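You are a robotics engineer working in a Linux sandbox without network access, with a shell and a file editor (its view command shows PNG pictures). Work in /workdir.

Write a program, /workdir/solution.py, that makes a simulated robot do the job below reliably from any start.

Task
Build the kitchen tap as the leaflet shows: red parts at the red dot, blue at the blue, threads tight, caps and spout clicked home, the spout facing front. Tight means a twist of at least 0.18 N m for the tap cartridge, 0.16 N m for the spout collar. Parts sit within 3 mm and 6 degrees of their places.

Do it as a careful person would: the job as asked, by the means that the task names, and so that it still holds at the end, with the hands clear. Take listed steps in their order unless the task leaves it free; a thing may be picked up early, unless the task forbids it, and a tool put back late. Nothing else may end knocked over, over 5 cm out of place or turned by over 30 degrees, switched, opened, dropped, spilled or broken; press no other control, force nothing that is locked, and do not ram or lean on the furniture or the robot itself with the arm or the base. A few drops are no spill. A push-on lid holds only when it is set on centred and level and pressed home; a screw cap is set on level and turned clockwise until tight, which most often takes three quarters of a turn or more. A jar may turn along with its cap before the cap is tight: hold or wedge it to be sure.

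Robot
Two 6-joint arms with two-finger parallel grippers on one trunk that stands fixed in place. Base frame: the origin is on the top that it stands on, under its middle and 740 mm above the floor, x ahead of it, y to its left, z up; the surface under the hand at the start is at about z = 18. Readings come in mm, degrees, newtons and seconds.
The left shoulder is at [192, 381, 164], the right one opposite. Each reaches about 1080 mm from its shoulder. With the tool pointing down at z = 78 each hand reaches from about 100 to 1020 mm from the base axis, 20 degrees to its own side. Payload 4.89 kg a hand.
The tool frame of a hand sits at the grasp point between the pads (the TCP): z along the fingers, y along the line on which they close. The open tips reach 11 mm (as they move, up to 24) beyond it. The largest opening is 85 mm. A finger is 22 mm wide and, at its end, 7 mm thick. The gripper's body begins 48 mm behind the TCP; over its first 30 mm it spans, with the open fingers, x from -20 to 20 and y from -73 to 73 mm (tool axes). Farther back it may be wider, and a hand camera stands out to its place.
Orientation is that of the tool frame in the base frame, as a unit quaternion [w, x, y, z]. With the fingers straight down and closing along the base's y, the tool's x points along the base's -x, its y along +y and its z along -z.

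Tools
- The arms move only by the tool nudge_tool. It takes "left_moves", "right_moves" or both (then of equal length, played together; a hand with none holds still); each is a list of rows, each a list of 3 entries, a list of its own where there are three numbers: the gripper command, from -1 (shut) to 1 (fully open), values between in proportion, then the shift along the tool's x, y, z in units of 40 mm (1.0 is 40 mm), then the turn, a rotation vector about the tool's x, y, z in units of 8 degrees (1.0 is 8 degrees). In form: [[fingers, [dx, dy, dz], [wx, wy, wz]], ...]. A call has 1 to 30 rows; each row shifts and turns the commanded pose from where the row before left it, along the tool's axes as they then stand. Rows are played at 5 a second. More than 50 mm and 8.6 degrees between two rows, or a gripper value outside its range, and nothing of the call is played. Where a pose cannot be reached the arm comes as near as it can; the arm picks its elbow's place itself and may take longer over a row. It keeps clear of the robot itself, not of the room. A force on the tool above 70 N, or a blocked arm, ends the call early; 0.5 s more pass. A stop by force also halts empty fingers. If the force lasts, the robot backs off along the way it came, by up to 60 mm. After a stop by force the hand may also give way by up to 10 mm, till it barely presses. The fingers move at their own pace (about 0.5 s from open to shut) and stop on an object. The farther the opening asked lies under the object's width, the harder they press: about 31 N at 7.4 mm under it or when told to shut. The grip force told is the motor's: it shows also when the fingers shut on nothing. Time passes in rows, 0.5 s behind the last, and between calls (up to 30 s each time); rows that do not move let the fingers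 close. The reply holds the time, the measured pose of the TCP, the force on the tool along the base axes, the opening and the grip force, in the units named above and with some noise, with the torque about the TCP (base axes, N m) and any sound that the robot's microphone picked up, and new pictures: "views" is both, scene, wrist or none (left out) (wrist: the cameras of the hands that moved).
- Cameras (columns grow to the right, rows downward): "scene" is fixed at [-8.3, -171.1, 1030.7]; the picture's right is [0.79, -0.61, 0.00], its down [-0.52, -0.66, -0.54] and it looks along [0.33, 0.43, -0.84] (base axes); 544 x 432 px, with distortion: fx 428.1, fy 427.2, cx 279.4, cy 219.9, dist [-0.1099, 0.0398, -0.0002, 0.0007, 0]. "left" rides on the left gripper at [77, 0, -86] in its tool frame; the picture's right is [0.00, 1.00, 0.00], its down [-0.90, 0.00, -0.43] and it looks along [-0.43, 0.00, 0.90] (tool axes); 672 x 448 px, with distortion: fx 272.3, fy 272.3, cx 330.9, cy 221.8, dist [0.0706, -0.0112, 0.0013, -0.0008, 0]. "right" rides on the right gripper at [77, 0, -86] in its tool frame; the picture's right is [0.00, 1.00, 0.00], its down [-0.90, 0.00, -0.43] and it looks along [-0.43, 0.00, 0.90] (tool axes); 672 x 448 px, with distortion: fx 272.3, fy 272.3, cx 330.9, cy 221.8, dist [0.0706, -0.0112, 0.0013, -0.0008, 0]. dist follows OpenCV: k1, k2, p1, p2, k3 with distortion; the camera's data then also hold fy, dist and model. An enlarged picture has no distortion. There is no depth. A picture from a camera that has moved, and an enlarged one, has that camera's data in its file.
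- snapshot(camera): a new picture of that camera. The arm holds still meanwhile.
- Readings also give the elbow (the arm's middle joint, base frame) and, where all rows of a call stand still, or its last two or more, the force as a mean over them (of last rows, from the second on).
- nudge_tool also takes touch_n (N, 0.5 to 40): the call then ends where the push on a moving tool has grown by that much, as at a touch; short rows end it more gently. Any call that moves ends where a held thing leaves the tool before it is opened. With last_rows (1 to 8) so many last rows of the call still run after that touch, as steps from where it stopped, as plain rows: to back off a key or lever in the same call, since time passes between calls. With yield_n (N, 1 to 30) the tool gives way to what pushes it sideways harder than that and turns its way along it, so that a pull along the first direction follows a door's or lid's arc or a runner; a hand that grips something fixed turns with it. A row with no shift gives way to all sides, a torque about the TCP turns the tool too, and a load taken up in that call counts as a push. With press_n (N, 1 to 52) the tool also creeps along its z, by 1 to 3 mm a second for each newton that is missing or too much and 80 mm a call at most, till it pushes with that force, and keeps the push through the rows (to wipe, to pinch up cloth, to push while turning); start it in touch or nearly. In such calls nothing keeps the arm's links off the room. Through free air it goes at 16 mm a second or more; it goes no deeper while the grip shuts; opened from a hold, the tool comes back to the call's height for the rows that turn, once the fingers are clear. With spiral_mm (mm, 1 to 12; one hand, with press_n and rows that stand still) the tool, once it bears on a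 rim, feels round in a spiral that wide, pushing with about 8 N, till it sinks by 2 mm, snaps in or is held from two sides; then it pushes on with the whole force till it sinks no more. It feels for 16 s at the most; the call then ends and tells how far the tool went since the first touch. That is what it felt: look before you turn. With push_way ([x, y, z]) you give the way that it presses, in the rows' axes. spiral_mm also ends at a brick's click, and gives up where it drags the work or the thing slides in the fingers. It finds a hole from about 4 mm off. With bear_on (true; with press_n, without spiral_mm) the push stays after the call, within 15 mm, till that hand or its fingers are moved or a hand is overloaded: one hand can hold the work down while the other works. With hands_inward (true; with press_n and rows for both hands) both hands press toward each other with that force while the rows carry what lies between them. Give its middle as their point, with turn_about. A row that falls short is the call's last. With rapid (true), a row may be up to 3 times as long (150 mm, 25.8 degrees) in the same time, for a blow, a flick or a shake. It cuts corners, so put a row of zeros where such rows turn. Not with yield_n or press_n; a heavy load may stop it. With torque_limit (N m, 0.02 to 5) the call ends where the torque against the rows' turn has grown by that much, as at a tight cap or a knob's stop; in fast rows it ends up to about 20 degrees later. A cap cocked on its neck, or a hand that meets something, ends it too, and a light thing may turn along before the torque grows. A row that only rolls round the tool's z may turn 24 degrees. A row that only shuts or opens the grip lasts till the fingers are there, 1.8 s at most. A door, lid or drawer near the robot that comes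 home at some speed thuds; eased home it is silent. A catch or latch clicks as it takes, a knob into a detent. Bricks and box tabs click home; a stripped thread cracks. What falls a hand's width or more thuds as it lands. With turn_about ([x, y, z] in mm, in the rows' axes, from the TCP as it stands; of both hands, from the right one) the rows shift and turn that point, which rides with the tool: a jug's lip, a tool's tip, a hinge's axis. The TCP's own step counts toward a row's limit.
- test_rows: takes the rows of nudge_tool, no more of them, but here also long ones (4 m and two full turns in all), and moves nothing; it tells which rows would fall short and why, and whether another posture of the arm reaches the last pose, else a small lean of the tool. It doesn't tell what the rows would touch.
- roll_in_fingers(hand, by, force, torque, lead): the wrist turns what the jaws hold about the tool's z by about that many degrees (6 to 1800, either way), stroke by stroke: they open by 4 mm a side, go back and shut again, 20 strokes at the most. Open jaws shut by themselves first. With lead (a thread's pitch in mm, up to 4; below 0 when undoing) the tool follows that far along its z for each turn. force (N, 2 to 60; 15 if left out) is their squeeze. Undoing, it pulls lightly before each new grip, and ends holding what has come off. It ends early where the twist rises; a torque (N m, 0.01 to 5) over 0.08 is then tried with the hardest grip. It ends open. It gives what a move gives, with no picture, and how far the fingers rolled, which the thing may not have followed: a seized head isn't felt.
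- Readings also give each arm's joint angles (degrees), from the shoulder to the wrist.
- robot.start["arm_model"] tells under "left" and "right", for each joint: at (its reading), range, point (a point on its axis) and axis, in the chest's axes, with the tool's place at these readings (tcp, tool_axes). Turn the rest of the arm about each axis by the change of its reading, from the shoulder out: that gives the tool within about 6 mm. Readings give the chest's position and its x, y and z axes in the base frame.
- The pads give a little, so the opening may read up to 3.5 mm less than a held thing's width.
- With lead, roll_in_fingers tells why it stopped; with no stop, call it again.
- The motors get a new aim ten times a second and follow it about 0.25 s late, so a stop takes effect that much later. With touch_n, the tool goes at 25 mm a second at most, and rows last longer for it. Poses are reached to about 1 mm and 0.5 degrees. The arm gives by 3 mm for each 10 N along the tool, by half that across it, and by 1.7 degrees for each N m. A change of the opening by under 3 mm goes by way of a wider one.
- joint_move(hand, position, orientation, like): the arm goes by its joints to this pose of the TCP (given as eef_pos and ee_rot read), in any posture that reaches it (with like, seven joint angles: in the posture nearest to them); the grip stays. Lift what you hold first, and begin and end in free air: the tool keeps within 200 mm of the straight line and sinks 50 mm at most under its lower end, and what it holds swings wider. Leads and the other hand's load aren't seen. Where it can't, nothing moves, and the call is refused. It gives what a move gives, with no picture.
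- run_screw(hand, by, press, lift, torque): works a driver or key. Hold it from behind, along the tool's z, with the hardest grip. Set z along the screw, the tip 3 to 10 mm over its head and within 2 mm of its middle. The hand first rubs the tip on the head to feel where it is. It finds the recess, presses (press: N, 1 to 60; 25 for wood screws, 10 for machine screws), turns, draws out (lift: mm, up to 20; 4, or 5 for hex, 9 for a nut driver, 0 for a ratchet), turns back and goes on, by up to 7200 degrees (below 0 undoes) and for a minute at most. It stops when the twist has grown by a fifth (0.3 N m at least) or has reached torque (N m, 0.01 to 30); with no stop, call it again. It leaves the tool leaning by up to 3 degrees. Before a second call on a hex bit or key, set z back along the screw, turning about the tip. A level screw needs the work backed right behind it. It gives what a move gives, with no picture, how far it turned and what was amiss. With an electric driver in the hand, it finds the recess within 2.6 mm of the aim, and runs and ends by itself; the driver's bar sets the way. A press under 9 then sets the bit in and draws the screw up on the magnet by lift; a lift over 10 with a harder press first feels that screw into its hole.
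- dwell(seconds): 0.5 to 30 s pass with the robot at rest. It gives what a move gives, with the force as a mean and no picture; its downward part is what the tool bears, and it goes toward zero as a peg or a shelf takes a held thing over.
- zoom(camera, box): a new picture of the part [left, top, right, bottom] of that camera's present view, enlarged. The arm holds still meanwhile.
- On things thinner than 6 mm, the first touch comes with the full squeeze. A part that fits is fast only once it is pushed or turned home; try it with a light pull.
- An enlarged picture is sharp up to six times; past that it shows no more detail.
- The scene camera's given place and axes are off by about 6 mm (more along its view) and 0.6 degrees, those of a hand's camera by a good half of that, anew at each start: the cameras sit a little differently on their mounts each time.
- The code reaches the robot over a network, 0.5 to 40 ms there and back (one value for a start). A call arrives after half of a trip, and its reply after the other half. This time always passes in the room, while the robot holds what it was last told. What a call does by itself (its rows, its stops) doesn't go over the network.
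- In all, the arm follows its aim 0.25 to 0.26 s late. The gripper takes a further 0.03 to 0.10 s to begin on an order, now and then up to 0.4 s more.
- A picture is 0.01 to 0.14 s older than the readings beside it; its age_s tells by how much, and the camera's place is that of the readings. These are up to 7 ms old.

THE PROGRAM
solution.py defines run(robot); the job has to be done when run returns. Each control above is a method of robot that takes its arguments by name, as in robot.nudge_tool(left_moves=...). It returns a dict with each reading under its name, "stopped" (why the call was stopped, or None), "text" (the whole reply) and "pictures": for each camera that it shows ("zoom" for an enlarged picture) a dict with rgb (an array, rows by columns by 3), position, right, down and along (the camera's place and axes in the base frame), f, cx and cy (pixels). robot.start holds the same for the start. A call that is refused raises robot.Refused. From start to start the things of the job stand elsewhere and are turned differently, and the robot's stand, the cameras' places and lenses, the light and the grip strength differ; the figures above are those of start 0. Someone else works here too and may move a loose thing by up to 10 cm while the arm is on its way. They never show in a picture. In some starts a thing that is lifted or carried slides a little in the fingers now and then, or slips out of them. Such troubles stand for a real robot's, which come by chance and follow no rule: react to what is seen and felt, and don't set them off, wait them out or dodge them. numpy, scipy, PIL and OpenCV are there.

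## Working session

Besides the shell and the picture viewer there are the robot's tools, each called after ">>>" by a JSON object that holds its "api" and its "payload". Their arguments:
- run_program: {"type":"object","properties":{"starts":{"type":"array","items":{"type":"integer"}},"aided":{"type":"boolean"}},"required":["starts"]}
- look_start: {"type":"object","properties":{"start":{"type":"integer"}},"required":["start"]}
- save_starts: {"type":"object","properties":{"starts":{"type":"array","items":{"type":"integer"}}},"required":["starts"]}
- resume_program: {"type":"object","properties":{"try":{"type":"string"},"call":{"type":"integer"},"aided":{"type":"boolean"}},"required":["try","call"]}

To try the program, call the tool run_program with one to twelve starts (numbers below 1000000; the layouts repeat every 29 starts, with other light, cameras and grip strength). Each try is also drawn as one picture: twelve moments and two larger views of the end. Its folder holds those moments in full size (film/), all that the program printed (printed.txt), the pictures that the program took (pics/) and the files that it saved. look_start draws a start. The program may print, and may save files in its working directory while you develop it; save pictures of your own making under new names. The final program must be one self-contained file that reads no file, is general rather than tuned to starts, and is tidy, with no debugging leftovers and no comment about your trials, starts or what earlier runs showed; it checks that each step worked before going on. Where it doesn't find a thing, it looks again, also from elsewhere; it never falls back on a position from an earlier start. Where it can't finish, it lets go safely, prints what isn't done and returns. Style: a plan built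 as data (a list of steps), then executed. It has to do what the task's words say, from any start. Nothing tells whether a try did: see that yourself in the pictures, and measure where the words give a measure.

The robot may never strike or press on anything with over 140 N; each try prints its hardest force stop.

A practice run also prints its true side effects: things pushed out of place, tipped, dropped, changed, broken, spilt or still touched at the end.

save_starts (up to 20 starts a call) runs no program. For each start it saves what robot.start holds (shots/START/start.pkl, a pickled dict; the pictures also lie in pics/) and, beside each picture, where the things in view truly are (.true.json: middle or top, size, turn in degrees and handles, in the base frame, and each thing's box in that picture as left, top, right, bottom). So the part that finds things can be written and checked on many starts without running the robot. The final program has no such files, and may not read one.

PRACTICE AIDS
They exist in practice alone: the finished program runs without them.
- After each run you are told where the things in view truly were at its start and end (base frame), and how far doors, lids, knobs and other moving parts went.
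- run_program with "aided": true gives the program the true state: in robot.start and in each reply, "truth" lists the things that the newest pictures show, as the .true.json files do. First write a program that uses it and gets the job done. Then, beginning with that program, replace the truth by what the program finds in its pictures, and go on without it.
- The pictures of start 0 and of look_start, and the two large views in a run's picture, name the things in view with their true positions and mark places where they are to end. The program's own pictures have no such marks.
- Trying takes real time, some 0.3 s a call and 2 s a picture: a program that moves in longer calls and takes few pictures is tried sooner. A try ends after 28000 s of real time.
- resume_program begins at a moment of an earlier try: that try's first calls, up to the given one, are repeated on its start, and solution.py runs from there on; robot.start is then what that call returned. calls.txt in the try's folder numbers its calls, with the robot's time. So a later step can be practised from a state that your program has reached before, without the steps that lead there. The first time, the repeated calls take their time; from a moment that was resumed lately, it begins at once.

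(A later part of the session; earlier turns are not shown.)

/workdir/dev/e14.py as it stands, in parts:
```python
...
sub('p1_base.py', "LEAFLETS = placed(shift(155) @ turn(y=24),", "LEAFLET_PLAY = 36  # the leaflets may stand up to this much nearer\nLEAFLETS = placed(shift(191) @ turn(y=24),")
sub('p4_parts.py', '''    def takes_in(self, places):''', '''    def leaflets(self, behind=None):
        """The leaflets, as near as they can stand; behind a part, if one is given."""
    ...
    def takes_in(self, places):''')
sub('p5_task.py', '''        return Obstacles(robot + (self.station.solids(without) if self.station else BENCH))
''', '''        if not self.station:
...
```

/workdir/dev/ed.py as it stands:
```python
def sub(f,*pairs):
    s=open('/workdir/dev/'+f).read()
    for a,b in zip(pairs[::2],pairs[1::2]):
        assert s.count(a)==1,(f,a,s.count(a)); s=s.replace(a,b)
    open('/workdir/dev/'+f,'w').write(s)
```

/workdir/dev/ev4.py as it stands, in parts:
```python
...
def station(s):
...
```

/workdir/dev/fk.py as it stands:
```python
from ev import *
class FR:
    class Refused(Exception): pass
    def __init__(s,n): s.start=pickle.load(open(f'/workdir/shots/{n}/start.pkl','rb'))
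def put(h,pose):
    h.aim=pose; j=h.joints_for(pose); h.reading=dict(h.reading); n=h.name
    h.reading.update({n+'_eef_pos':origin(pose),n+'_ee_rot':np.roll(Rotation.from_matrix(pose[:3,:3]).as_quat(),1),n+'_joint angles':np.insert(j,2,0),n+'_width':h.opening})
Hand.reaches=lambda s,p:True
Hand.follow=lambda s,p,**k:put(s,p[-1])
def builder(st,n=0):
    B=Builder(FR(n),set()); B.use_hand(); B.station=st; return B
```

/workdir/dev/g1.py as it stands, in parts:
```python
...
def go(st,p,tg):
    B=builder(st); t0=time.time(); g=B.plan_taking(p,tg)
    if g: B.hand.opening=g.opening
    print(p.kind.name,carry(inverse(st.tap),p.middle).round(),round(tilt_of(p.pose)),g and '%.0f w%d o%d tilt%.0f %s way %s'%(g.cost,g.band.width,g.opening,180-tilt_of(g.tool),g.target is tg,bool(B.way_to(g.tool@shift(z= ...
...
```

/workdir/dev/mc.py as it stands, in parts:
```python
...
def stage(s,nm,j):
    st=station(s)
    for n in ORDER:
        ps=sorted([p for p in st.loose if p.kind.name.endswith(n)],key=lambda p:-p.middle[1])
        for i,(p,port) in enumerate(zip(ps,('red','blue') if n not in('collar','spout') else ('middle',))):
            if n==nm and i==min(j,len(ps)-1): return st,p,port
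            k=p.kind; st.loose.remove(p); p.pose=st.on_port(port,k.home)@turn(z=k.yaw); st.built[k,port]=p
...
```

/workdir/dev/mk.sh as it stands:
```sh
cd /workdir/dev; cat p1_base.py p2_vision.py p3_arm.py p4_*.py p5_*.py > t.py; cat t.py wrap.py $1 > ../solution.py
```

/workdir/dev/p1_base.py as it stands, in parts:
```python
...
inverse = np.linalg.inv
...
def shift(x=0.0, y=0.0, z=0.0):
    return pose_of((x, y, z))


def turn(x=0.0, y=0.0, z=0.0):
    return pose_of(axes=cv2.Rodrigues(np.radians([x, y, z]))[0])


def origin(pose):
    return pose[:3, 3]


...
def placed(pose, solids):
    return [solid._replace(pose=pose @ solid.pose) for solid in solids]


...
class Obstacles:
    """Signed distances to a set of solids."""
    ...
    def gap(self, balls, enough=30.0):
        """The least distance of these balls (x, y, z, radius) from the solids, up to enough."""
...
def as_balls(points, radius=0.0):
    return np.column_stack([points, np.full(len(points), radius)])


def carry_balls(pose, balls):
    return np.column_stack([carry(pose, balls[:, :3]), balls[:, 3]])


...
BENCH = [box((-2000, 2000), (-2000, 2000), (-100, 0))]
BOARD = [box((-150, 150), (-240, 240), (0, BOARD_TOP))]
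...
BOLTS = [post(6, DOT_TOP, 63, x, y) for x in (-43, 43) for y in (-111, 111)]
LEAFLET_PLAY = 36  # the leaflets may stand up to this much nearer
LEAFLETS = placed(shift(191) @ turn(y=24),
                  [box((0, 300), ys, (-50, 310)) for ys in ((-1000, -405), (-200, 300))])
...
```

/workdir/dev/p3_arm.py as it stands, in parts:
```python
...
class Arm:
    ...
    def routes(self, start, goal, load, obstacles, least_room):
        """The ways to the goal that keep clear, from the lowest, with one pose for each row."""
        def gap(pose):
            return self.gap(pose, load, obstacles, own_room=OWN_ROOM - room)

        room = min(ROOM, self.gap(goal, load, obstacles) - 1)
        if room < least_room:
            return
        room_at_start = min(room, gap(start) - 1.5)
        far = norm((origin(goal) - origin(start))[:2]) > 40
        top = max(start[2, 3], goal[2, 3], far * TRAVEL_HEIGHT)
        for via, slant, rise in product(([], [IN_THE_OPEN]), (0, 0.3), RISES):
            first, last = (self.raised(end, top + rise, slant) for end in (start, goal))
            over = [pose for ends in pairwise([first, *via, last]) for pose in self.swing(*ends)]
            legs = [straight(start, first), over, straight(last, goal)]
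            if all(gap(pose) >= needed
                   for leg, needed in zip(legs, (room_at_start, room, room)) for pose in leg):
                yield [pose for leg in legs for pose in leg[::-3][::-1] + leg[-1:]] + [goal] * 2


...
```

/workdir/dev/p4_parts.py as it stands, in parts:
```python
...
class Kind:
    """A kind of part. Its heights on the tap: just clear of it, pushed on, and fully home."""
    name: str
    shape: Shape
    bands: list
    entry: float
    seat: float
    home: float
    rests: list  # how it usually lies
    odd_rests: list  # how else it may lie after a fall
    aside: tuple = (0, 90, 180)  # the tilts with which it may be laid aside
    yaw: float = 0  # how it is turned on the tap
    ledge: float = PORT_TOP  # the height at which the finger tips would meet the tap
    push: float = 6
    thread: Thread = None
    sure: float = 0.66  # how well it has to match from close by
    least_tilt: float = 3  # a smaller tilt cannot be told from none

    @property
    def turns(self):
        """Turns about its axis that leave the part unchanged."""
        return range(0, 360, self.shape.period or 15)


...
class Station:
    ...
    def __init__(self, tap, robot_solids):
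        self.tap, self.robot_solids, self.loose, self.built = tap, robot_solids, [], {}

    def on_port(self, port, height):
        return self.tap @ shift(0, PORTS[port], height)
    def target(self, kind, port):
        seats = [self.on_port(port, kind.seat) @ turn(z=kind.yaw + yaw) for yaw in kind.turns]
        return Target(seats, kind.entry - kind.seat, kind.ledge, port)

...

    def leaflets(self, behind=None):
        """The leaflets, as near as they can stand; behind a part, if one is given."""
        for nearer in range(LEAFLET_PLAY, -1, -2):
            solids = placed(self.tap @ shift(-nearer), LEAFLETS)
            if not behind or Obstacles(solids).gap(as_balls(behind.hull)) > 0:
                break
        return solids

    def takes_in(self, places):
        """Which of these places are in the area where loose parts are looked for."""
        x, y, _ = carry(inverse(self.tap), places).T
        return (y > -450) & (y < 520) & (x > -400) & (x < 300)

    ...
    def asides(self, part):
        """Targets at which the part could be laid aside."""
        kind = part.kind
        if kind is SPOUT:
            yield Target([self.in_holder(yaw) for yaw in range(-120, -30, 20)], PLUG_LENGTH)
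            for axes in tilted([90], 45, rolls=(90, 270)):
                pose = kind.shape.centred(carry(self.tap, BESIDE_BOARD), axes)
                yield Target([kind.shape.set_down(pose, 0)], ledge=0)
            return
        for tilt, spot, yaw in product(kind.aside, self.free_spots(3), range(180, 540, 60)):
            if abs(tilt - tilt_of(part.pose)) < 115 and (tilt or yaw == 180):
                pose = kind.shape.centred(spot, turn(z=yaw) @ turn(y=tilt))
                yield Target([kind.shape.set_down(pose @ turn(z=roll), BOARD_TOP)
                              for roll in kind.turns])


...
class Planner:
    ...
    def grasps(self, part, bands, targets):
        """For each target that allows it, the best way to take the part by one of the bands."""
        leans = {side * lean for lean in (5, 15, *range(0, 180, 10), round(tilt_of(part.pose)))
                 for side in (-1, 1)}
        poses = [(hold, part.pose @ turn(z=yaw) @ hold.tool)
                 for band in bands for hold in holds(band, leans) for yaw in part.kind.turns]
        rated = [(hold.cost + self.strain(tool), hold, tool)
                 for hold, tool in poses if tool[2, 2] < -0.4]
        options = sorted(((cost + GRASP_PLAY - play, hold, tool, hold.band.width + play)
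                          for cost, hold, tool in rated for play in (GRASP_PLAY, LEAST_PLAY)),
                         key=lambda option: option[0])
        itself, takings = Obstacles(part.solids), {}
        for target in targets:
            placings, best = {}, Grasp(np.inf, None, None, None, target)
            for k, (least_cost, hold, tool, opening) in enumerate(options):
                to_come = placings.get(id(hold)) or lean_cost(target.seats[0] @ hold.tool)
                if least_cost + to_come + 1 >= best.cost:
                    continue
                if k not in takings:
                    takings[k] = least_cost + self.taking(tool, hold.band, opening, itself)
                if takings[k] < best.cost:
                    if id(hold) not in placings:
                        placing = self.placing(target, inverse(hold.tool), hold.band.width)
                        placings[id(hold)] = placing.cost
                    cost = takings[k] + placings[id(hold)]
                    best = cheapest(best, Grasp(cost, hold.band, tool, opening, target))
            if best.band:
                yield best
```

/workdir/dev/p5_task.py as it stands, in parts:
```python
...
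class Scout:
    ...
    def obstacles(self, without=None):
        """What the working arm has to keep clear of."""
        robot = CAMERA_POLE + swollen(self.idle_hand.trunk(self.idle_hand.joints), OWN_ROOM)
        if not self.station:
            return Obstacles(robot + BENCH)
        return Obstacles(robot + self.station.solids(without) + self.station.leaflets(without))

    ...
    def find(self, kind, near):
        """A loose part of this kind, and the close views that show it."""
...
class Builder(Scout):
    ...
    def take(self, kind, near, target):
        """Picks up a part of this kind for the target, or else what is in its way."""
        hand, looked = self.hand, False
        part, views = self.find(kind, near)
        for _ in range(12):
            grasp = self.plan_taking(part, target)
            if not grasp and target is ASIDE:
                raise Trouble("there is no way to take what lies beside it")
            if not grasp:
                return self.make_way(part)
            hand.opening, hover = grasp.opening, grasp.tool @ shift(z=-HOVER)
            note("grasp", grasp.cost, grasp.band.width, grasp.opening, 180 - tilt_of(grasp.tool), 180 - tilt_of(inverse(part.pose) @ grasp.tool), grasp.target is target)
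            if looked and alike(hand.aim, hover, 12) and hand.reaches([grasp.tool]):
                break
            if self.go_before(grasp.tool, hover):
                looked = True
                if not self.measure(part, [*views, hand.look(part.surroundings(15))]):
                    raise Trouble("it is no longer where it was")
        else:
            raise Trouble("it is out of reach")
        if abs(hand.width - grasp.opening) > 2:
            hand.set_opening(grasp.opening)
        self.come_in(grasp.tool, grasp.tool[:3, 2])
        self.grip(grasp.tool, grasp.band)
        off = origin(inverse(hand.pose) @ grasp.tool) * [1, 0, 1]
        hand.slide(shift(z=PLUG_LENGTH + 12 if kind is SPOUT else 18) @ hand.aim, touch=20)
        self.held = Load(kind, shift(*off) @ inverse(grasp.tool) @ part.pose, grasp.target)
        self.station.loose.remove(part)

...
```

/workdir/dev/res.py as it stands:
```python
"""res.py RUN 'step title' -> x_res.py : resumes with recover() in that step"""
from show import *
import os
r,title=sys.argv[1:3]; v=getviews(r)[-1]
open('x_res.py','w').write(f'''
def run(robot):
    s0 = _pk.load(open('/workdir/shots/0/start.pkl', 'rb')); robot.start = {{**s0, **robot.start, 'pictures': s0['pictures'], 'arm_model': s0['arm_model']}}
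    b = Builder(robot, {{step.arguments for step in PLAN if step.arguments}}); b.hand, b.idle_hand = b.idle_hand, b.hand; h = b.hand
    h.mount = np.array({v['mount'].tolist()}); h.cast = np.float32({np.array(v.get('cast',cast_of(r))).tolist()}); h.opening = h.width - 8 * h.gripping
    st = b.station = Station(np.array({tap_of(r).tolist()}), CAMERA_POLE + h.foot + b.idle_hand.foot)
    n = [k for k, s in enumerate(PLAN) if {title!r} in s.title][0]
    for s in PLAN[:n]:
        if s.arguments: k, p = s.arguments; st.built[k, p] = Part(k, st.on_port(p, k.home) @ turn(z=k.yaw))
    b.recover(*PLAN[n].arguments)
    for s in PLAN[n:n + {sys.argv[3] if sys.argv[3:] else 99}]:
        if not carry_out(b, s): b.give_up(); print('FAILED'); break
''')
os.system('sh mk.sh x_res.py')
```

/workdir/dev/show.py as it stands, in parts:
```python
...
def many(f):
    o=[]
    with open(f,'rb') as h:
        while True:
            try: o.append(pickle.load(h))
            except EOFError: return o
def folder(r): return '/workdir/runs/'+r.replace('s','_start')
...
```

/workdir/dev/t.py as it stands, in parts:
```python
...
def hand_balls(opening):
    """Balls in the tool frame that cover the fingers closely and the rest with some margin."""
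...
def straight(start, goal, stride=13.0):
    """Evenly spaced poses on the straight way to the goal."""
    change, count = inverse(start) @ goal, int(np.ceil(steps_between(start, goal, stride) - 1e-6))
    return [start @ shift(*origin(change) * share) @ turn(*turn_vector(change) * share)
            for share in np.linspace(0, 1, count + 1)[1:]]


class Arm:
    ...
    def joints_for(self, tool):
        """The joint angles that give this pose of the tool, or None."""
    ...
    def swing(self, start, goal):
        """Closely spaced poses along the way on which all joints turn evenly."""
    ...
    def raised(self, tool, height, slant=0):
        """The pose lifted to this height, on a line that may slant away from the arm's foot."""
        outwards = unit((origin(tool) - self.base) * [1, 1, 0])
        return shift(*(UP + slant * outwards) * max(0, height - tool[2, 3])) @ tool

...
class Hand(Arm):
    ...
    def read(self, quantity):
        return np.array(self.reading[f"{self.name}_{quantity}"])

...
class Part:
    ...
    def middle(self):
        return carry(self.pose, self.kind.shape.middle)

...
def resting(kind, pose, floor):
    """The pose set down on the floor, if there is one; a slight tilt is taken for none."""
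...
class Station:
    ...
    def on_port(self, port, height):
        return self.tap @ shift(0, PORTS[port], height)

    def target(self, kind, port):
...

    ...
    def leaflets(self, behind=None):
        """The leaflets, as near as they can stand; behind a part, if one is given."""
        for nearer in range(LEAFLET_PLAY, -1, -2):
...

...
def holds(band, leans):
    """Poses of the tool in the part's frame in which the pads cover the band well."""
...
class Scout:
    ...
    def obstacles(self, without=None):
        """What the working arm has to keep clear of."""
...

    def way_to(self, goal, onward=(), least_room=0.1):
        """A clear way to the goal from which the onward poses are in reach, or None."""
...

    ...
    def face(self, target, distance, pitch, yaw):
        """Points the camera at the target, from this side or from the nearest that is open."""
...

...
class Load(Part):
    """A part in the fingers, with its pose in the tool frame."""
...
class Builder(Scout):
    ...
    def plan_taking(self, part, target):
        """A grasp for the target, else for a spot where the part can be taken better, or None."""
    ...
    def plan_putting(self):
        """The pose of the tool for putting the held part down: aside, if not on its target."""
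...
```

```bash
cd /workdir/dev; export OMP_NUM_THREADS=1; cat > e15.py <<'EOF'
from ed import sub
sub('p4_parts.py', '''        """The leaflets, as near as they can stand; behind a part, if one is given."""
        for nearer in range(LEAFLET_PLAY, -1, -2):
''','''        """The leaflets, as near as they may stand; the hand may nudge them away from a part."""
        for nearer in range(LEAFLET_PLAY, -NUDGE, -2):
''',"gap(as_balls(behind.hull)) > 0:","gap(as_balls(behind.hull)) > NUDGE:")
sub('p1_base.py',"LEAFLET_PLAY = 36  # the leaflets may stand up to this much nearer\n","LEAFLET_PLAY, NUDGE = 36, 16  # how much nearer the leaflets may stand, and how far they may give\n")
EOF
python3 e15.py; sh mk.sh; timeout 550 python3 g1.py 0; python3 res.py 030s132 'fit the blue cartridge' 1
```

```text
blue cartridge [ 174. -105.   12.] 99 None 6
167 blue cartridge [161. -40.  31.] 90 None 6
185 blue cartridge [165. -40.  15.] 90 None 6
167 blue cap [161. -40.  18.] 0 24 w20 o33 tilt5 True way True 0
167 blue cap [161. -40.  12.] 90 None 4
185 blue cap [161. -40.   9.] 0 26 w20 o33 tilt5 True way True 1
185 blue cap [161. -40.  11.] 90 None 4
167 shroud [158. -40.  37.] 20 18 w39 o52 tilt15 True way False 0
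167 shroud [162. -40.  38.] 90 33 w39 o52 tilt15 False way True 4
185 shroud [173. -40.  23.] 20 21 w39 o52 tilt5 True way True 0
185 shroud [170. -40.  20.] 90 None 4
167 collar [157. -40.  33.] 20 19 w41 o54 tilt15 True way False 0
167 collar [162. -40.  42.] 90 73 w41 o54 tilt42 False way True 4
185 collar [173. -40.  27.] 20 22 w41 o54 tilt10 True way False 0
185 collar [172. -40.  24.] 90 None 4
167 handle [150. -40.  35.] 30 23 w58 o71 tilt15 True way False 0
185 handle [163. -40.  24.] 30 23 w58 o71 tilt10 True way False 0
167 washer [158. -40.  21.] 40 39 w31 o44 tilt10 True way False 1
185 washer [164. -40.  12.] 40 43 w31 o44 tilt0 True way True 1
```

```bash
cd /workdir/dev; export OMP_NUM_THREADS=1; cat > g2.py <<'EOF'
from mc import *
from show import many,folder
pose=[f for f in many(folder('030s132')+'/fits.pkl') if f['pic']==38][-1]['pose']
st,p,port=stage(132%29,'cartridge',1); p.pose=resting(p.kind,pose,0.); tg=st.target(p.kind,port); B=builder(st)
print(inverse(st.tap)@p.pose, origin(inverse(st.tap)@st.leaflets(p)[1].pose)-origin(LEAFLETS[1].pose))
G=dict(leaf=st.leaflets(p),far=placed(st.tap,LEAFLETS),board=placed(st.tap,BOARD),bench=BENCH,loose=sum((q.solids for q in st.loose if q is not p),[]))
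R=[]
for b in p.kind.bands:
  for h in holds(b,range(-170,180,10)):
    for yaw in p.kind.turns:
        tool=p.pose@turn(z=yaw)@h.tool
        if tool[2,2]<-.4:
            g=[Obstacles(v).gap(carry_balls(tool,hand_balls(b.width+7))) for v in G.values()]; R.append((min(g[:1]+g[2:]),b.width,tool[:3,2],np.array(g)))
for r in sorted(R,key=lambda r:-r[0])[:12]: print(*r)
EOF
python3 g2.py 0
```

```text
[[  -0.     -1.      0.02  173.59]
 [  -0.16    0.02    0.99 -142.06]
 [  -0.99    0.     -0.16   18.59]
 [   0.      0.      0.      1.  ]] [12.  0.  0.]
0.20321417526974983 8 [ 0.26  0.01 -0.97] [16.24  5.28  0.2   3.02  0.75]
0.20321417526974983 8 [ 0.26  0.01 -0.97] [16.24  5.28  0.2   3.02  0.75]
-0.44168793184267585 8 [ 0.26  0.01 -0.97] [15.    4.04 -0.44  1.12  0.08]
-0.44168793184268296 8 [ 0.26  0.01 -0.97] [15.    4.04 -0.44  1.12  0.08]
-0.9694772376794063 8 [ 0.26 -0.16 -0.95] [15.3   4.34 -0.97  0.95  2.99]
-0.9694772376794134 8 [ 0.26 -0.16 -0.95] [15.3   4.34 -0.97  0.95  2.99]
-0.9787569379362253 8 [ 0.26 -0.16 -0.95] [14.37  3.41 -0.98 -0.49  2.84]
-0.9787569379362253 8 [ 0.26 -0.16 -0.95] [14.37  3.41 -0.98 -0.49  2.84]
-1.0628048841395206 8 [ 0.25 -0.33 -0.91] [14.82  3.86 -1.06  0.22  1.1 ]
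-1.0628048841395312 8 [ 0.25 -0.33 -0.91] [14.82  3.86 -1.06  0.22  1.1 ]
-1.2142148963864514 8 [ 0.25 -0.33 -0.91] [13.89  2.93 -0.81 -1.21  0.47]
-1.2142148963864585 8 [ 0.25 -0.33 -0.91] [13.89  2.93 -0.81 -1.21  0.47]
```

```bash
cd /workdir/dev; export OMP_NUM_THREADS=1; cat > e16.py <<'EOF'
from ed import sub
sub('p4_parts.py', '''    @property
    def turns(self):
        """Turns about its axis that leave the part unchanged."""
        return range(0, 360, self.shape.period or 15)
''','''    def turns(self, step=15.0):
        """Turns about its axis that leave the part unchanged; a step apart if it is round."""
        return np.arange(0, 360, self.shape.period or step)
''',"for yaw in kind.turns]","for yaw in kind.turns()]","for roll in kind.turns]","for roll in kind.turns()]",
"""        poses = [(hold, part.pose @ turn(z=yaw) @ hold.tool)
                 for band in bands for hold in holds(band, leans) for yaw in part.kind.turns]
""","""        turned = [part.pose @ turn(z=yaw) for yaw in part.kind.turns(step=7.5)]
        poses = [(hold, pose @ hold.tool)
                 for band in bands for hold in holds(band, leans) for pose in turned]
""")
sub('p5_task.py',"for yaw in kind.turns]","for yaw in kind.turns()]")
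EOF
python3 e16.py; sh mk.sh; timeout 550 python3 g1.py 0; python3 res.py 030s132 'fit the blue cartridge' 1
```

```text
blue cartridge [ 174. -105.   12.] 99 None 11
167 blue cartridge [161. -40.  31.] 90 None 11
185 blue cartridge [165. -40.  15.] 90 None 11
167 blue cap [161. -40.  18.] 0 24 w20 o33 tilt5 True way True 1
167 blue cap [161. -40.  12.] 90 None 8
185 blue cap [161. -40.   9.] 0 26 w20 o33 tilt5 True way True 1
185 blue cap [161. -40.  11.] 90 None 8
167 shroud [158. -40.  37.] 20 18 w39 o52 tilt15 True way False 0
167 shroud [162. -40.  38.] 90 70 w39 o52 tilt12 True way True 1
185 shroud [173. -40.  23.] 20 21 w39 o52 tilt5 True way True 1
185 shroud [170. -40.  20.] 90 None 7
167 collar [157. -40.  33.] 20 19 w41 o54 tilt15 True way False 0
167 collar [162. -40.  42.] 90 72 w41 o48 tilt41 False way False 5
185 collar [173. -40.  27.] 20 21 w41 o54 tilt10 True way False 1
185 collar [172. -40.  24.] 90 None 7
167 handle [150. -40.  35.] 30 23 w58 o71 tilt15 True way False 0
185 handle [163. -40.  24.] 30 23 w58 o71 tilt10 True way False 0
167 washer [158. -40.  21.] 40 39 w31 o44 tilt10 True way False 1
185 washer [164. -40.  12.] 40 43 w31 o44 tilt0 True way True 2
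```

```bash
cd /workdir/dev; export OMP_NUM_THREADS=1; sed -i 's/p.kind.turns:/p.kind.turns(7.5):/; s/b.width,tool\[:3,2\],np.array(g))/b.width,tool[:3,2],tool[:3,0],np.array(g),[(q.kind.name,round(Obstacles(q.solids).gap(carry_balls(tool,hand_balls(b.width+7))),1)) for q in st.loose if q.kind in (SPOUT,HANDLE)])/' g2.py; python3 g2.py 0 | sed 's/np.float64//g'
```

```text
[[  -0.     -1.      0.02  173.59]
 [  -0.16    0.02    0.99 -142.06]
 [  -0.99    0.     -0.16   18.59]
 [   0.      0.      0.      1.  ]] [12.  0.  0.]
2.1815631354802463 8 [ 0.13  0.01 -0.99] [ 0.   -1.   -0.01] [10.41 -0.55  2.18  2.78  7.37] [('handle', (7.4)), ('handle', 30.0), ('spout', (16.9))]
2.1815631354802463 8 [ 0.13  0.01 -0.99] [-0.    1.    0.01] [10.41 -0.55  2.18  2.78  7.37] [('handle', (7.4)), ('handle', 30.0), ('spout', 30.0)]
1.9276318599177102 8 [ 0.13  0.01 -0.99] [ 0.   -1.   -0.01] [11.44  0.48  1.93  4.73  8.39] [('handle', (8.4)), ('handle', 30.0), ('spout', (16.9))]
1.9276318599177102 8 [ 0.13  0.01 -0.99] [-0.    1.    0.01] [11.44  0.48  1.93  4.73  8.39] [('handle', (8.4)), ('handle', 30.0), ('spout', 30.0)]
1.7810211779175802 8 [ 0.13 -0.16 -0.98] [-0.02 -0.99  0.16] [ 9.81 -1.16  1.78  2.69  9.58] [('handle', (9.6)), ('handle', 30.0), ('spout', 30.0)]
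1.7810211779175802 8 [ 0.13 -0.16 -0.98] [ 0.02  0.99 -0.16] [ 9.81 -1.16  1.78  2.69  9.58] [('handle', (9.6)), ('handle', 30.0), ('spout', 30.0)]
1.5120459222221643 8 [ 0.12 -0.33 -0.94] [ 0.04  0.94 -0.33] [ 7.5  -3.46  1.51  1.94  8.83] [('handle', (8.8)), ('handle', 30.0), ('spout', 30.0)]
1.512045922222164 8 [ 0.12 -0.33 -0.94] [-0.04 -0.94  0.33] [ 7.5  -3.46  1.51  1.94  8.83] [('handle', (8.8)), ('handle', 30.0), ('spout', 30.0)]
1.2253299919035854 8 [ 0.13 -0.16 -0.98] [-0.02 -0.99  0.16] [ 9.03 -1.93  1.65  1.23  9.02] [('handle', (9.0)), ('handle', 30.0), ('spout', 30.0)]
1.2253299919035854 8 [ 0.13 -0.16 -0.98] [ 0.02  0.99 -0.16] [ 9.03 -1.93  1.65  1.23  9.02] [('handle', (9.0)), ('handle', 30.0), ('spout', 30.0)]
0.47567076328724056 8 [ 0.12 -0.33 -0.94] [-0.04 -0.94  0.33] [ 6.73 -4.23  1.62  0.48  7.99] [('handle', (8.0)), ('handle', 30.0), ('spout', 30.0)]
0.47567076328724056 8 [ 0.12 -0.33 -0.94] [ 0.04  0.94 -0.33] [ 6.73 -4.23  1.62  0.48  7.99] [('handle', (8.0)), ('handle', 30.0), ('spout', 30.0)]
```

```bash
cd /workdir/dev; export OMP_NUM_THREADS=1; cat > e17.py <<'EOF'
from ed import sub
sub('p4_parts.py', "range(LEAFLET_PLAY, -NUDGE, -2)","range(LEAFLET_PLAY, -1, -2)")
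sub('p1_base.py',"= 36, 16 ","= 50, 14 ","shift(191)","shift(205)")
EOF
python3 e17.py; sh mk.sh; sed -i 's/lx-191/lx-205/' g1.py; timeout 550 python3 g1.py 0; python3 res.py 030s132 'fit the blue cartridge' 1
```

```text
blue cartridge [ 174. -105.   12.] 99 94 w8 o15 tilt12 True way False 2
167 blue cartridge [161. -40.  31.] 90 None 12
185 blue cartridge [165. -40.  15.] 90 None 10
167 blue cap [161. -40.  18.] 0 24 w20 o33 tilt5 True way True 1
167 blue cap [161. -40.  12.] 90 None 7
185 blue cap [161. -40.   9.] 0 26 w20 o33 tilt5 True way True 1
185 blue cap [161. -40.  11.] 90 None 7
167 shroud [158. -40.  37.] 20 18 w39 o52 tilt15 True way False 0
167 shroud [162. -40.  38.] 90 70 w39 o52 tilt12 True way True 1
185 shroud [173. -40.  23.] 20 18 w39 o52 tilt15 True way False 0
185 shroud [170. -40.  20.] 90 None 7
167 collar [157. -40.  33.] 20 19 w41 o54 tilt15 True way False 0
167 collar [162. -40.  42.] 90 73 w41 o54 tilt42 False way True 6
185 collar [173. -40.  27.] 20 19 w41 o54 tilt15 True way False 0
185 collar [172. -40.  24.] 90 None 7
167 handle [150. -40.  35.] 30 23 w58 o71 tilt15 True way False 0
185 handle [163. -40.  24.] 30 22 w58 o71 tilt15 True way False 0
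167 washer [158. -40.  21.] 40 40 w31 o44 tilt10 True way False 1
185 washer [164. -40.  12.] 40 40 w31 o44 tilt10 True way False 1
```

```bash
cd /workdir/dev; export OMP_NUM_THREADS=1; cat > e18.py <<'EOF'
from ed import sub
s=open('p4_parts.py').read(); a=s.index('    def leaflets('); b=s.index('    def takes_in')
open('p4_parts.py','w').write(s[:a]+'''    def leaflets(self):
        """The leaflets, as near as they may stand; the hand may nudge them off the sought part."""
        for nearer in range(LEAFLET_PLAY, -1, -2):
            solids = placed(self.tap @ shift(-nearer), LEAFLETS)
            if not self.sought or Obstacles(solids).gap(as_balls(self.sought.hull)) > NUDGE:
                break
        return solids

'''+s[b:])
sub('p4_parts.py',"self.built = tap, robot_solids, [], {}\n","self.built = tap, robot_solids, [], {}\n        self.sought = None  # the part that the hand last went to take\n")
sub('p5_task.py',"self.station.leaflets(without)","self.station.leaflets()",
"        part, views = self.find(kind, near)\n","        part, views = self.find(kind, near)\n        self.station.sought = part\n")
EOF
python3 e18.py; sh mk.sh; sed -i 's/B=builder(st); t0/st.sought=p; B=builder(st); t0/' g1.py; timeout 20 python3 g1.py 0; python3 res.py 030s132 'fit the blue cartridge' 1
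```

```text
blue cartridge [ 174. -105.   12.] 99 94 w8 o15 tilt12 True way True 2
167 blue cartridge [161. -40.  31.] 90 None 12
```

>>> {"api": "resume_program", "payload": {"try": "030_start132", "call": 156}}

```text
start 132: the program ran to its end; ended at 579 s after 67 calls; force stops 0; side effects: none; picture: runs/031_start132/film.png
truly, at the start (base frame, mm): fibre washer middle [233.0, 385.0, 37.0], turned -90.0 degrees; valve shroud middle [389.0, 354.0, 39.0], turned 6.0 degrees; cross handle middle [443.0, 98.0, 34.0], turned 28.0 degrees; fibre washer middle [233.0, -5.0, 37.0], turned -90.0 degrees; valve shroud middle [297.0, 21.0, 39.0], turned 127.0 degrees; cross handle middle [225.0, 209.0, 34.0], turned 142.0 degrees; tap cartridge middle [139.0, 211.0, 38.0], turned -59.0 degrees; index cap middle [259.0, 347.0, 34.0], turned -93.0 degrees; tap cartridge middle [83.0, 57.0, 38.0], turned 24.0 degrees; index cap middle [229.0, 129.0, 34.0], turned -76.0 degrees; spout collar middle [459.0, 244.0, 35.0], turned -132.0 degrees; tap spout middle [506.0, -61.0, 119.0], turned 50.0 degrees; leg tube middle [383.0, -145.0, 58.0], turned -90.0 degrees; leg tube middle [458.0, -145.0, 58.0], turned -90.0 degrees; leg tube middle [308.0, -145.0, 58.0], turned -90.0 degrees; cabinet knob middle [822.0, 645.0, 134.0], turned -86.0 degrees
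truly, at the end (base frame, mm): valve shroud middle [389.0, 354.0, 39.0], turned 6.0 degrees; cross handle middle [443.0, 98.0, 34.0], turned 28.0 degrees; fibre washer middle [348.0, 105.0, 101.0], turned -90.0 degrees; valve shroud middle [297.0, 21.0, 39.0], turned 127.0 degrees; cross handle middle [225.0, 209.0, 34.0], turned 142.0 degrees; tap cartridge middle [348.0, 275.0, 121.0], turned 8.0 degrees; index cap middle [259.0, 347.0, 34.0], turned -93.0 degrees; tap cartridge middle [348.0, 105.0, 121.0], turned 86.0 degrees; index cap middle [229.0, 129.0, 34.0], turned -76.0 degrees; spout collar middle [459.0, 244.0, 35.0], turned -132.0 degrees; tap spout middle [506.0, -61.0, 119.0], turned 50.0 degrees; tap leaflet middle [629.0, 225.0, 133.0], turned -88.0 degrees; leg tube middle [383.0, -145.0, 58.0], turned -90.0 degrees; leg tube middle [308.0, -145.0, 58.0], turned -90.0 degrees; leg tube middle [458.0, -145.0, 58.0], turned -90.0 degrees; leg tube middle [233.0, -145.0, 58.0], turned -90.0 degrees
```

```bash
cd /workdir/dev; sh mk.sh; cut -c1-170 ../runs/031_start132/log.txt
```

```text
4 362 p0   from 20.00 45.00 [16.8,1.1,104.0,88.7,78.8,-144.6]
7 365 p1   from 100.00 45.00 [8.4,-27.0,131.0,110.1,71.4,-70.4]
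7 365 p1 examine blue cartridge 0.10 [7.16,6.05,-15.45] [4.6,-2.75,-9.9]
7 365 p1 == fit the blue cartridge at the blue port
10 370 p2 spout 0.70 -40.82
18 379 p6   seen blue cartridge 0.62 [522.41,83.95,12.3] 99.71
18 379 p6   seen collar 0.65 [458.46,243.61,35.0] 0.00
18 379 p6   seen handle 0.46 [443.23,96.95,34.0] 0.00
18 379 p6   seen handle 0.45 [223.61,209.54,34.0] 0.00
18 379 p6   seen shroud 0.61 [388.59,353.34,39.2] 0.00
18 379 p6   seen shroud 0.59 [297.06,20.88,39.2] 0.00
18 379 p6   seen red cap 0.83 [258.4,347.19,34.5] 0.00
18 379 p6   seen blue cap 0.81 [229.21,129.97,34.5] 0.00
24 404 p8   from 140.00 45.00 [16.2,3.7,129.8,151.4,81.8,-22.3]
27 409 p9   from -140.00 30.00 [27.4,14.8,106.3,123.1,94.4,67.4]
27 409 p9 study blue cartridge 0.81 100.24 [522.9,85.0,12.07] 100.14
27 409 p9 measure blue cartridge 0.82 [522.86,85.0,12.05] 100.08 0.00
27 409 p9 grasp 94.49 8 15.00 12.54 90.00 True
30 421 p10 measure blue cartridge 0.81 [522.92,85.05,12.13] 100.05 0.00
30 421 p10 grasp 92.41 8 15.00 12.52 90.00 True
37 431 p10 closed 8.20 8 [-0.2,0.15,0.22] [-0.7,0.6,1.2] 23.2
42 442 p11 in hand blue cartridge 0.76 [-0.38,-0.18,0.39] 0.75 [-0.26,0.08,0.62] 0.79 [-1.61,-1.66,-0.93] 1.02
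42 442 p11   chose firm
44 444 p11 over [-0.06,-0.41,15.64] 89.71
47 450 p11 pressed 0.74 False [-0.6,0.7,9.3]
57 468 p11 closed 22.10 23 [0.25,-0.17,-0.07] [-0.1,0.3,1.0] 22.8
59 538 p11 rolled False 84.61 1230.00 None
60 571 p11 rolled True 83.01 244.00 the twist at the wrist rose to the torque asked for
64 576 p12   from 160.00 45.00 [33.7,-27.3,134.6,126.6,94.1,13.2]
67 579 p13   from 80.00 45.00 [7.2,-19.7,125.0,103.6,70.6,-92.9]
67 579 p13 examine blue cartridge 0.85 [1.0,0.73,0.56] [0.22,-0.31,7.47]
```

```bash
cd /workdir/dev; export OMP_NUM_THREADS=1; cat > ev5.py <<'EOF'
from ev4 import *
for s in list(map(int,sys.argv[1:])):
    st=station(s); o=''; T=time.time(); B=builder(st); h=B.hand
    for nm in('washer','cartridge','shroud','handle','cap','collar','spout'):
        ps=sorted([p for p in st.loose if p.kind.name.endswith(nm)],key=lambda p:-p.middle[1])
        for p,port in zip(ps,('red','blue') if nm not in('collar','spout') else ('middle',)):
            k=p.kind; tg=st.target(k,port); B.held=None; st.sought=p; B.face(p.middle,210+k.shape.radius,0,0)
            g=B.plan_taking(p,tg); h.opening=g.band.width; put(h,shift(z=46 if nm=='spout' else 18)@g.tool); st.loose.remove(p)
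            B.held=Load(k,inverse(g.tool)@p.pose,g.target); tool=B.plan_putting(); way=B.way_to(shift(z=20+B.held.target.rise)@tool)
            o+=' %s%s'%('A'*(g.target is not tg),'%d/%d'%(max(Part(k,w@B.held.pose).bottom for w in way),len(way)) if way else 'NOWAY'); put(h,shift(z=120)@tool)
            p.pose=st.on_port(port,k.home)@turn(z=k.yaw); st.built[k,port]=p
    print(s,round(time.time()-T),o,flush=True)
EOF
(timeout 570 python3 ev5.py 16 $(seq 0 2 14) $(seq 18 2 28) > o1.txt & timeout 570 python3 ev5.py $(seq 1 2 27) > o2.txt; wait); sort -n o1.txt o2.txt
```

```text
0 16  128/29 129/13 130/22 124/14 184/12 179/28 180/12 181/14 182/11 179/13 133/10 163/26
1 19  129/13 130/13 133/29 130/19 182/11 182/11 185/12 186/12 182/11 181/12 133/11 177/39
2 20  129/13 130/13 156/38 123/15 185/12 179/10 185/15 183/12 179/12 181/14 132/10 177/39
3 17  128/29 129/13 123/21 125/14 179/11 181/11 183/13 189/14 184/12 179/12 154/13 163/26
4 20  129/13 130/13 126/14 123/21 180/12 182/11 187/13 184/27 180/12 184/12 133/11 177/39
5 16  128/29 129/13 123/12 136/13 180/12 179/36 183/13 180/11 182/11 179/21 161/14 163/26
6 19  128/29 129/13 133/12 132/14 185/12 180/12 179/12 184/12 179/35 179/11 184/15 163/26
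7 16  128/27 129/13 123/13 128/15 182/12 180/11 180/12 184/12 189/18 179/18 161/13 164/26
8 24  129/13 130/13 123/14 123/26 179/30 184/12 186/14 182/15 180/13 179/11 131/10 177/39
9 16  128/29 129/13 127/20 123/13 187/14 183/12 183/13 184/13 181/11 179/12 154/13 163/26
10 23  129/13 130/13 158/31 125/15 182/15 184/12 179/26 186/12 182/12 179/12 157/13 177/39
11 16  128/29 129/13 158/38 137/13 185/12 179/11 179/19 182/14 185/12 179/17 132/10 163/26
12 16  128/29 129/13 123/13 123/14 181/29 192/15 180/12 186/18 179/11 180/12 131/10 163/26
13 21  129/13 130/13 123/14 NOWAY 182/12 182/11 184/12 186/12 180/12 183/14 179/15 177/39
14 14  128/29 129/13 124/13 126/16 181/12 180/13 179/22 181/11 182/12 179/13 160/13 163/26
15 16  129/13 130/13 123/16 180/11 183/14 186/12 179/17 180/12 184/12 179/17 177/39
16 18  128/27 129/13 128/15 NOWAY 179/11 179/12 180/12 180/18 184/12 182/12 129/11 164/26
17 16  129/13 130/13 125/13 125/18 184/12 179/12 181/21 186/13 180/29 179/20 133/12 177/39
18 13  139/11 129/13 123/13 131/14 192/16 182/12 182/18 188/13 182/20 179/11 178/17 164/26
19 15  128/29 129/13 158/28 133/15 181/30 180/28 180/14 180/16 181/16 160/13 163/26
20 14  128/27 129/13 124/14 198/31 181/11 181/11 186/32 181/12 184/12 179/12 179/17 164/26
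21 12  128/29 129/13 123/13 124/12 186/13 181/11 182/14 184/17 181/16 183/17 163/26
22 16  138/11 129/13 187/28 127/16 185/12 181/11 182/16 188/13 299/34 180/11 187/18 163/26
23 17  128/29 129/13 158/38 128/13 179/10 179/12 183/24 188/16 182/12 179/11 160/13 163/26
24 20  129/13 130/13 123/15 181/12 182/11 182/19 179/15 180/28 186/20 132/12 177/39
25 16  128/29 129/13 123/15 180/12 179/13 183/24 180/13 181/11 179/12 133/11 163/26
26 23  128/29 129/13 123/21 A242/40 182/11 181/11 179/12 184/12 182/12 179/11 161/14 163/26
27 18  128/29 129/13 123/13 139/14 181/12 180/11 180/12 179/14 184/12 180/12 182/17 163/26
28 25  129/13 130/13 123/15 A204/34 181/12 182/12 187/13 188/13 180/27 183/11 180/17 177/39
```

```bash
cd /workdir/dev; export OMP_NUM_THREADS=1; cat > g3.py <<'EOF'
from mc import *
for s in (16,13):
    st,p,port=stage(s,'cartridge',1); B=builder(st); h=B.hand; k=p.kind; tg=st.target(k,port); B.face(p.middle,250,0,0)
    g=B.plan_taking(p,tg); h.opening=g.band.width; put(h,shift(z=18)@g.tool); st.loose.remove(p); B.held=Load(k,inverse(g.tool)@p.pose,g.target)
    for _ in range(4):
        tool=B.plan_putting(); goal=shift(z=20+B.held.target.rise)@tool; way=B.way_to(goal); print(s,p.middle,h.joints,h.joints_for(goal),way and (len(way),max(w[2,3] for w in way)))
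        if _==0:
          load=np.vstack([hand_balls(23),as_balls(B.held.hull)]); ob=B.obstacles(); print('start',h.gap(h.aim,load,ob),'goal',h.gap(goal,load,ob))
          for z in (180,260,400):
            a,b=h.raised(h.aim,z),h.raised(goal,z); print(z,np.array([h.gap(q,load,ob,5) for q in straight(h.aim,a)]).round(),np.array([h.gap(q,load,ob,5) for q in h.swing(a,b)]).round(), np.array([h.gap(q,load,Obstacles(BENCH),5) for q in h.swing(a,b)]).min())
        if way: break
        B.barred.append(tool)
EOF
python3 g3.py 0
```

```text
16 [83. 57. 38.] [ 64.05  -7.34 140.36 133.03  90.   -46.95] [ 29.27  -7.82 122.23 114.41  90.    -0.73] None
start 5.525760604940572 goal 13.0
180 [6. 6. 6. 6. 6. 6. 6. 6.] [11. 17. 23. 25. 25. 25. 25. 25. 25. 25. 25. 25. 25. 25. 25. 25. 25. 25. 25. 25. 25. 25. 25. 25. 25. 25. 25. 25. 22. 20. 20. 20. 20.] 25.0
260 [6. 6. 6. 6. 6. 6. 6. 6. 6. 6. 6. 6. 6. 6. 6.] [11. 17. 23. 25. 25. 25. 25. 25. 25. 25. 25. 25. 25. 25. 25. 25. 25. 25. 25. 25. 25. 25. 25. 25. 25. 25. 25. 25. 25. 25. 25. 25. 25.] 25.0
400 [6. 6. 6. 6. 6. 6. 6. 6. 6. 6. 6. 6. 6. 6. 6. 6. 6. 6. 6. 6. 6. 6. 6. 6. 6.] [11. 17. 23. 25. 25. 25. 25. 25. 25. 25. 25. 25. 25. 25. 25. 25. 25. 25. 25. 25. 25. 25. 25. 25. 25. 25. 25. 25. 25. 25. 25. 25. 25.] 25.0
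16 [83. 57. 38.] [ 64.05  -7.34 140.36 133.03  90.   -46.95] [ 29.49  -7.71 122.14 114.43  90.    14.49] None
16 [83. 57. 38.] [ 64.05  -7.34 140.36 133.03  90.   -46.95] [ 29.04  -7.86 122.27 114.41  90.   -15.96] (16, np.float64(182.79263529793207))
13 [176. 521.  38.] [-62.62 -39.17 153.08 103.48 107.16 -58.04] [-14.45 -15.78 123.19  87.41  89.81   0.52] None
start 7.1954806195438294 goal 13.0
180 [13. 18. 12.  8.  5.  2.  1.] [ 4.  8. 14. 20. 25. 25. 25. 25. 25. 25. 25. 25. 25. 25. 25. 24. 21. 20. 21. 25. 24. 21. 21. 20.] 25.0
260 [13. 18. 13.  9.  6.  3.  1. -0. -1. -1. -1. -1. -0.  1.] [ 3.  7. 12. 18. 25. 25. 25. 25. 25. 25. 25. 25. 25. 25. 25. 25. 25. 25. 25. 25. 25. 25. 25. 25.] 25.0
400 [13. 18. 12.  8.  5.  2.  1. -1. -1. -1. -1. -1.  0.  2.  3.  5.  8. 10. 13. 16. 19. 22. 25. 25.] [25. 25. 25. 25. 25. 25. 25. 25. 25. 25. 25. 25. 25. 25. 25. 25. 25. 25. 25. 25. 25. 25. 25. 25.] 25.0
13 [176. 521.  38.] [-62.62 -39.17 153.08 103.48 107.16 -58.04] [-10.69 -14.76 122.55  88.11  93.64 -10.05] None
13 [176. 521.  38.] [-62.62 -39.17 153.08 103.48 107.16 -58.04] [-18.3  -17.57 124.49  87.3   86.02  11.01] None
13 [176. 521.  38.] [-62.62 -39.17 153.08 103.48 107.16 -58.04] [ -7.11 -14.5  122.63  89.5   97.4  -20.89] None
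```

```bash
cd /workdir/dev; export OMP_NUM_THREADS=1; cat > e19.py <<'EOF'
from ed import sub
sub('p3_arm.py', '''            if all(gap(pose) >= needed
                   for leg, needed in zip(legs, (room_at_start, room, room)) for pose in leg):
''','''            if all(gap(pose) >= min(room, room_at_start + 3 * max(0, k))
                   for k, pose in enumerate(chain(*legs), start=1 - len(legs[0]))):
''')
EOF
python3 e19.py; sh mk.sh; sed -i 's/h.raised(h.aim,z),h.raised(goal,z)/h.raised(h.aim,z,.3),h.raised(goal,z,.3)/' g3.py; python3 g3.py 0;  sed -n '/fit the blue cart/,/fit the shroud/p' ../runs/023_start13/log.txt | cut -c1-150
```

```text
16 [83. 57. 38.] [ 64.05  -7.34 140.36 133.03  90.   -46.95] [ 29.27  -7.82 122.23 114.41  90.    -0.73] (18, np.float64(182.81250858502847))
start 5.525760604940572 goal 13.0
180 [ 4.  2.  0. -1. -3. -4. -5. -6. -7.] [-1.  6. 10. 15. 22. 25. 25. 25. 25. 25. 25. 25. 25. 25. 25. 25. 25. 25. 25. 25. 25. 25. 25. 25. 25. 25. 25. 25. 22. 20. 20. 20. 20.] 25.0
260 [  4.   2.   0.  -2.  -3.  -4.  -6.  -7.  -8.  -9.  -7. -10. -12. -14. -16.] [-11.  -4.   3.  11.  19.  25.  25.  25.  25.  25.  25.  25.  25.  25.  25.  25.  25.  25.  25.  25.  25.  25.  25.  25.  25.  25.  25.  25.  25.  25.  25.  25.  25.] 25.0
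400 [  4.   2.   0.  -1.  -3.  -4.  -6.  -7.  -8.  -9.  -6.  -9. -11. -14. -16. -17. -19. -20. -21. -21. -21. -20. -19. -18. -16. -15. -12.] [-19. -12.  -5.   2.   9.  15.  22.  25.  25.  25.  25.  25.  25.  25.  25.  25.  25.  25.  25.  25.  25.  25.  25.  25.  25.  25.  25.  25.  25.  25.  25.  25.  25.] 25.0
13 [176. 521.  38.] [-62.62 -39.17 153.08 103.48 107.16 -58.04] [-14.45 -15.78 123.19  87.41  89.81   0.52] None
start 7.1954806195438294 goal 13.0
180 [10. 16. 25. 25. 25. 25. 25. 25.] [25. 25. 25. 25. 25. 25. 25. 25. 25. 25. 25. 25. 25. 21. 16. 15. 15. 16. 21. 22. 20. 20. 20.] 25.0
260 [10. 18. 25. 25. 25. 25. 25. 25. 25. 25. 25. 25. 25. 25.] [25. 25. 25. 25. 25. 25. 25. 25. 25. 25. 25. 25. 25. 25. 25. 25. 25. 25. 25. 25. 25. 25. 25. 25.] 25.0
400 [10. 18. 25. 25. 25. 25. 25. 25. 25. 25. 25. 25. 25. 25. 25. 25. 25. 25. 25. 25. 25. 25. 25. 25. 25.] [25. 25. 25. 25. 25. 25. 25. 25. 25. 25. 25. 25. 25. 25. 25. 25. 25. 25. 25. 25. 25. 25. 25. 25. 25. 25. 25.] 25.0
13 [176. 521.  38.] [-62.62 -39.17 153.08 103.48 107.16 -58.04] [-10.69 -14.76 122.55  88.11  93.64 -10.05] None
13 [176. 521.  38.] [-62.62 -39.17 153.08 103.48 107.16 -58.04] [-18.3  -17.57 124.49  87.3   86.02  11.01] None
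13 [176. 521.  38.] [-62.62 -39.17 153.08 103.48 107.16 -58.04] [ -7.11 -14.5  122.63  89.5   97.4  -20.89] None
128 314 p26 == fit the blue cartridge at the blue port
131 321 p27 measure blue cartridge 0.90 [176.05,520.71,38.14] 0.74 0.00
131 321 p27 grasp 30.02 8 21.00 20.00 20.00 True
134 325 p28 measure blue cartridge 0.86 [176.1,521.2,37.91] 0.51 0.00
134 325 p28 grasp 27.52 8 21.00 20.00 20.00 True
141 335 p28 closed 7.90 8 [-0.12,0.18,-0.21] [0.5,-0.3,0.6] 37.8
142 336 p28 barred
142 336 p28 barred
142 336 p28 barred
142 336 p28 barred
142 336 p28 barred
142 336 p28 barred
142 336 p28 barred
142 336 p28 barred
142 336 p28 barred
142 336 p28 barred
142 336 p28 barred
142 336 p28 barred
142 336 p28 TROUBLE it cannot be brought to its place
142 336 p28 == fit the blue cartridge at the blue port
144 343 p28 barred
144 343 p28 barred
144 343 p28 barred
144 343 p28 barred
144 343 p28 barred
144 343 p28 barred
144 343 p28 barred
144 343 p28 barred
144 343 p28 barred
144 343 p28 barred
144 343 p28 barred
147 347 p29 in hand blue cartridge 0.78 [-0.12,0.05,-0.05] [0.4,-0.65,-0.42]
147 347 p29   loose 0.78 [0.05,0.12,-0.02] [0.4,-0.65,-0.42]
147 347 p29 TROUBLE it cannot be brought to its place
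147 347 p29 == fit the blue cartridge at the blue port
152 355 p30 in hand blue cartridge 0.76 [0.05,-0.12,0.03] [-0.03,-0.22,-0.17]
152 355 p30   loose 0.81 [-0.06,-0.36,1.23] [-0.52,0.54,0.22]
154 357 p30 over [-0.35,-0.03,2.91] 20.94
156 360 p30 pressed -0.00 False [0.4,0.0,2.5]
164 373 p32   from 0.00 45.00 [-43.1,2.1,113.8,101.3,103.5,139.3]
167 376 p33   from -80.00 45.00 [-38.5,-20.6,139.1,128.6,107.3,60.9]
167 376 p33 study blue cartridge 0.82 0.33 [348.01,639.86,64.14] 0.50
167 376 p33 measure blue cartridge 0.82 [348.0,639.86,64.12] 0.47 26.00
167 376 p33 grasp 17.35 23 36.00 0.00 0.00 True
170 384 p34 measure blue cartridge 0.82 [348.28,639.68,64.12] 0.25 26.00
170 384 p34 grasp 15.36 23 36.00 0.00 0.00 True
177 394 p34 closed 23.00 23 [0.17,-0.35,0.09] [0.0,0.6,-0.2] 36.6
181 399 p35 in hand blue cartridge 0.79 [-0.27,-0.16,-0.15] [0.15,-0.46,-0.21]
181 399 p35   loose 0.81 [-0.21,-0.11,0.73] [-0.01,-0.03,0.01]
183 402 p35 over [0.38,-0.17,15.73] 0.58
185 406 p35 pressed 0.03 False [-0.6,-1.1,4.1]
189 411 p35 closed 22.80 23 [0.19,0.12,0.02] [-0.6,0.9,-0.2] 37.5
191 471 p35 rolled False 85.65 1050.00 None
192 514 p35 rolled True 83.35 389.00 the twist at the wrist rose to the torque asked for
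196 519 p36   from -160.00 45.00 [-9.1,-56.4,143.5,106.7,93.1,11.1]
199 523 p37   from -80.00 45.00 [12.4,-17.7,123.1,98.0,108.1,113.9]
199 523 p37 examine blue cartridge 0.83 [0.27,0.16,0.24] [0.16,0.02,-1.72]
199 523 p37 == fit the shroud at the red port
```

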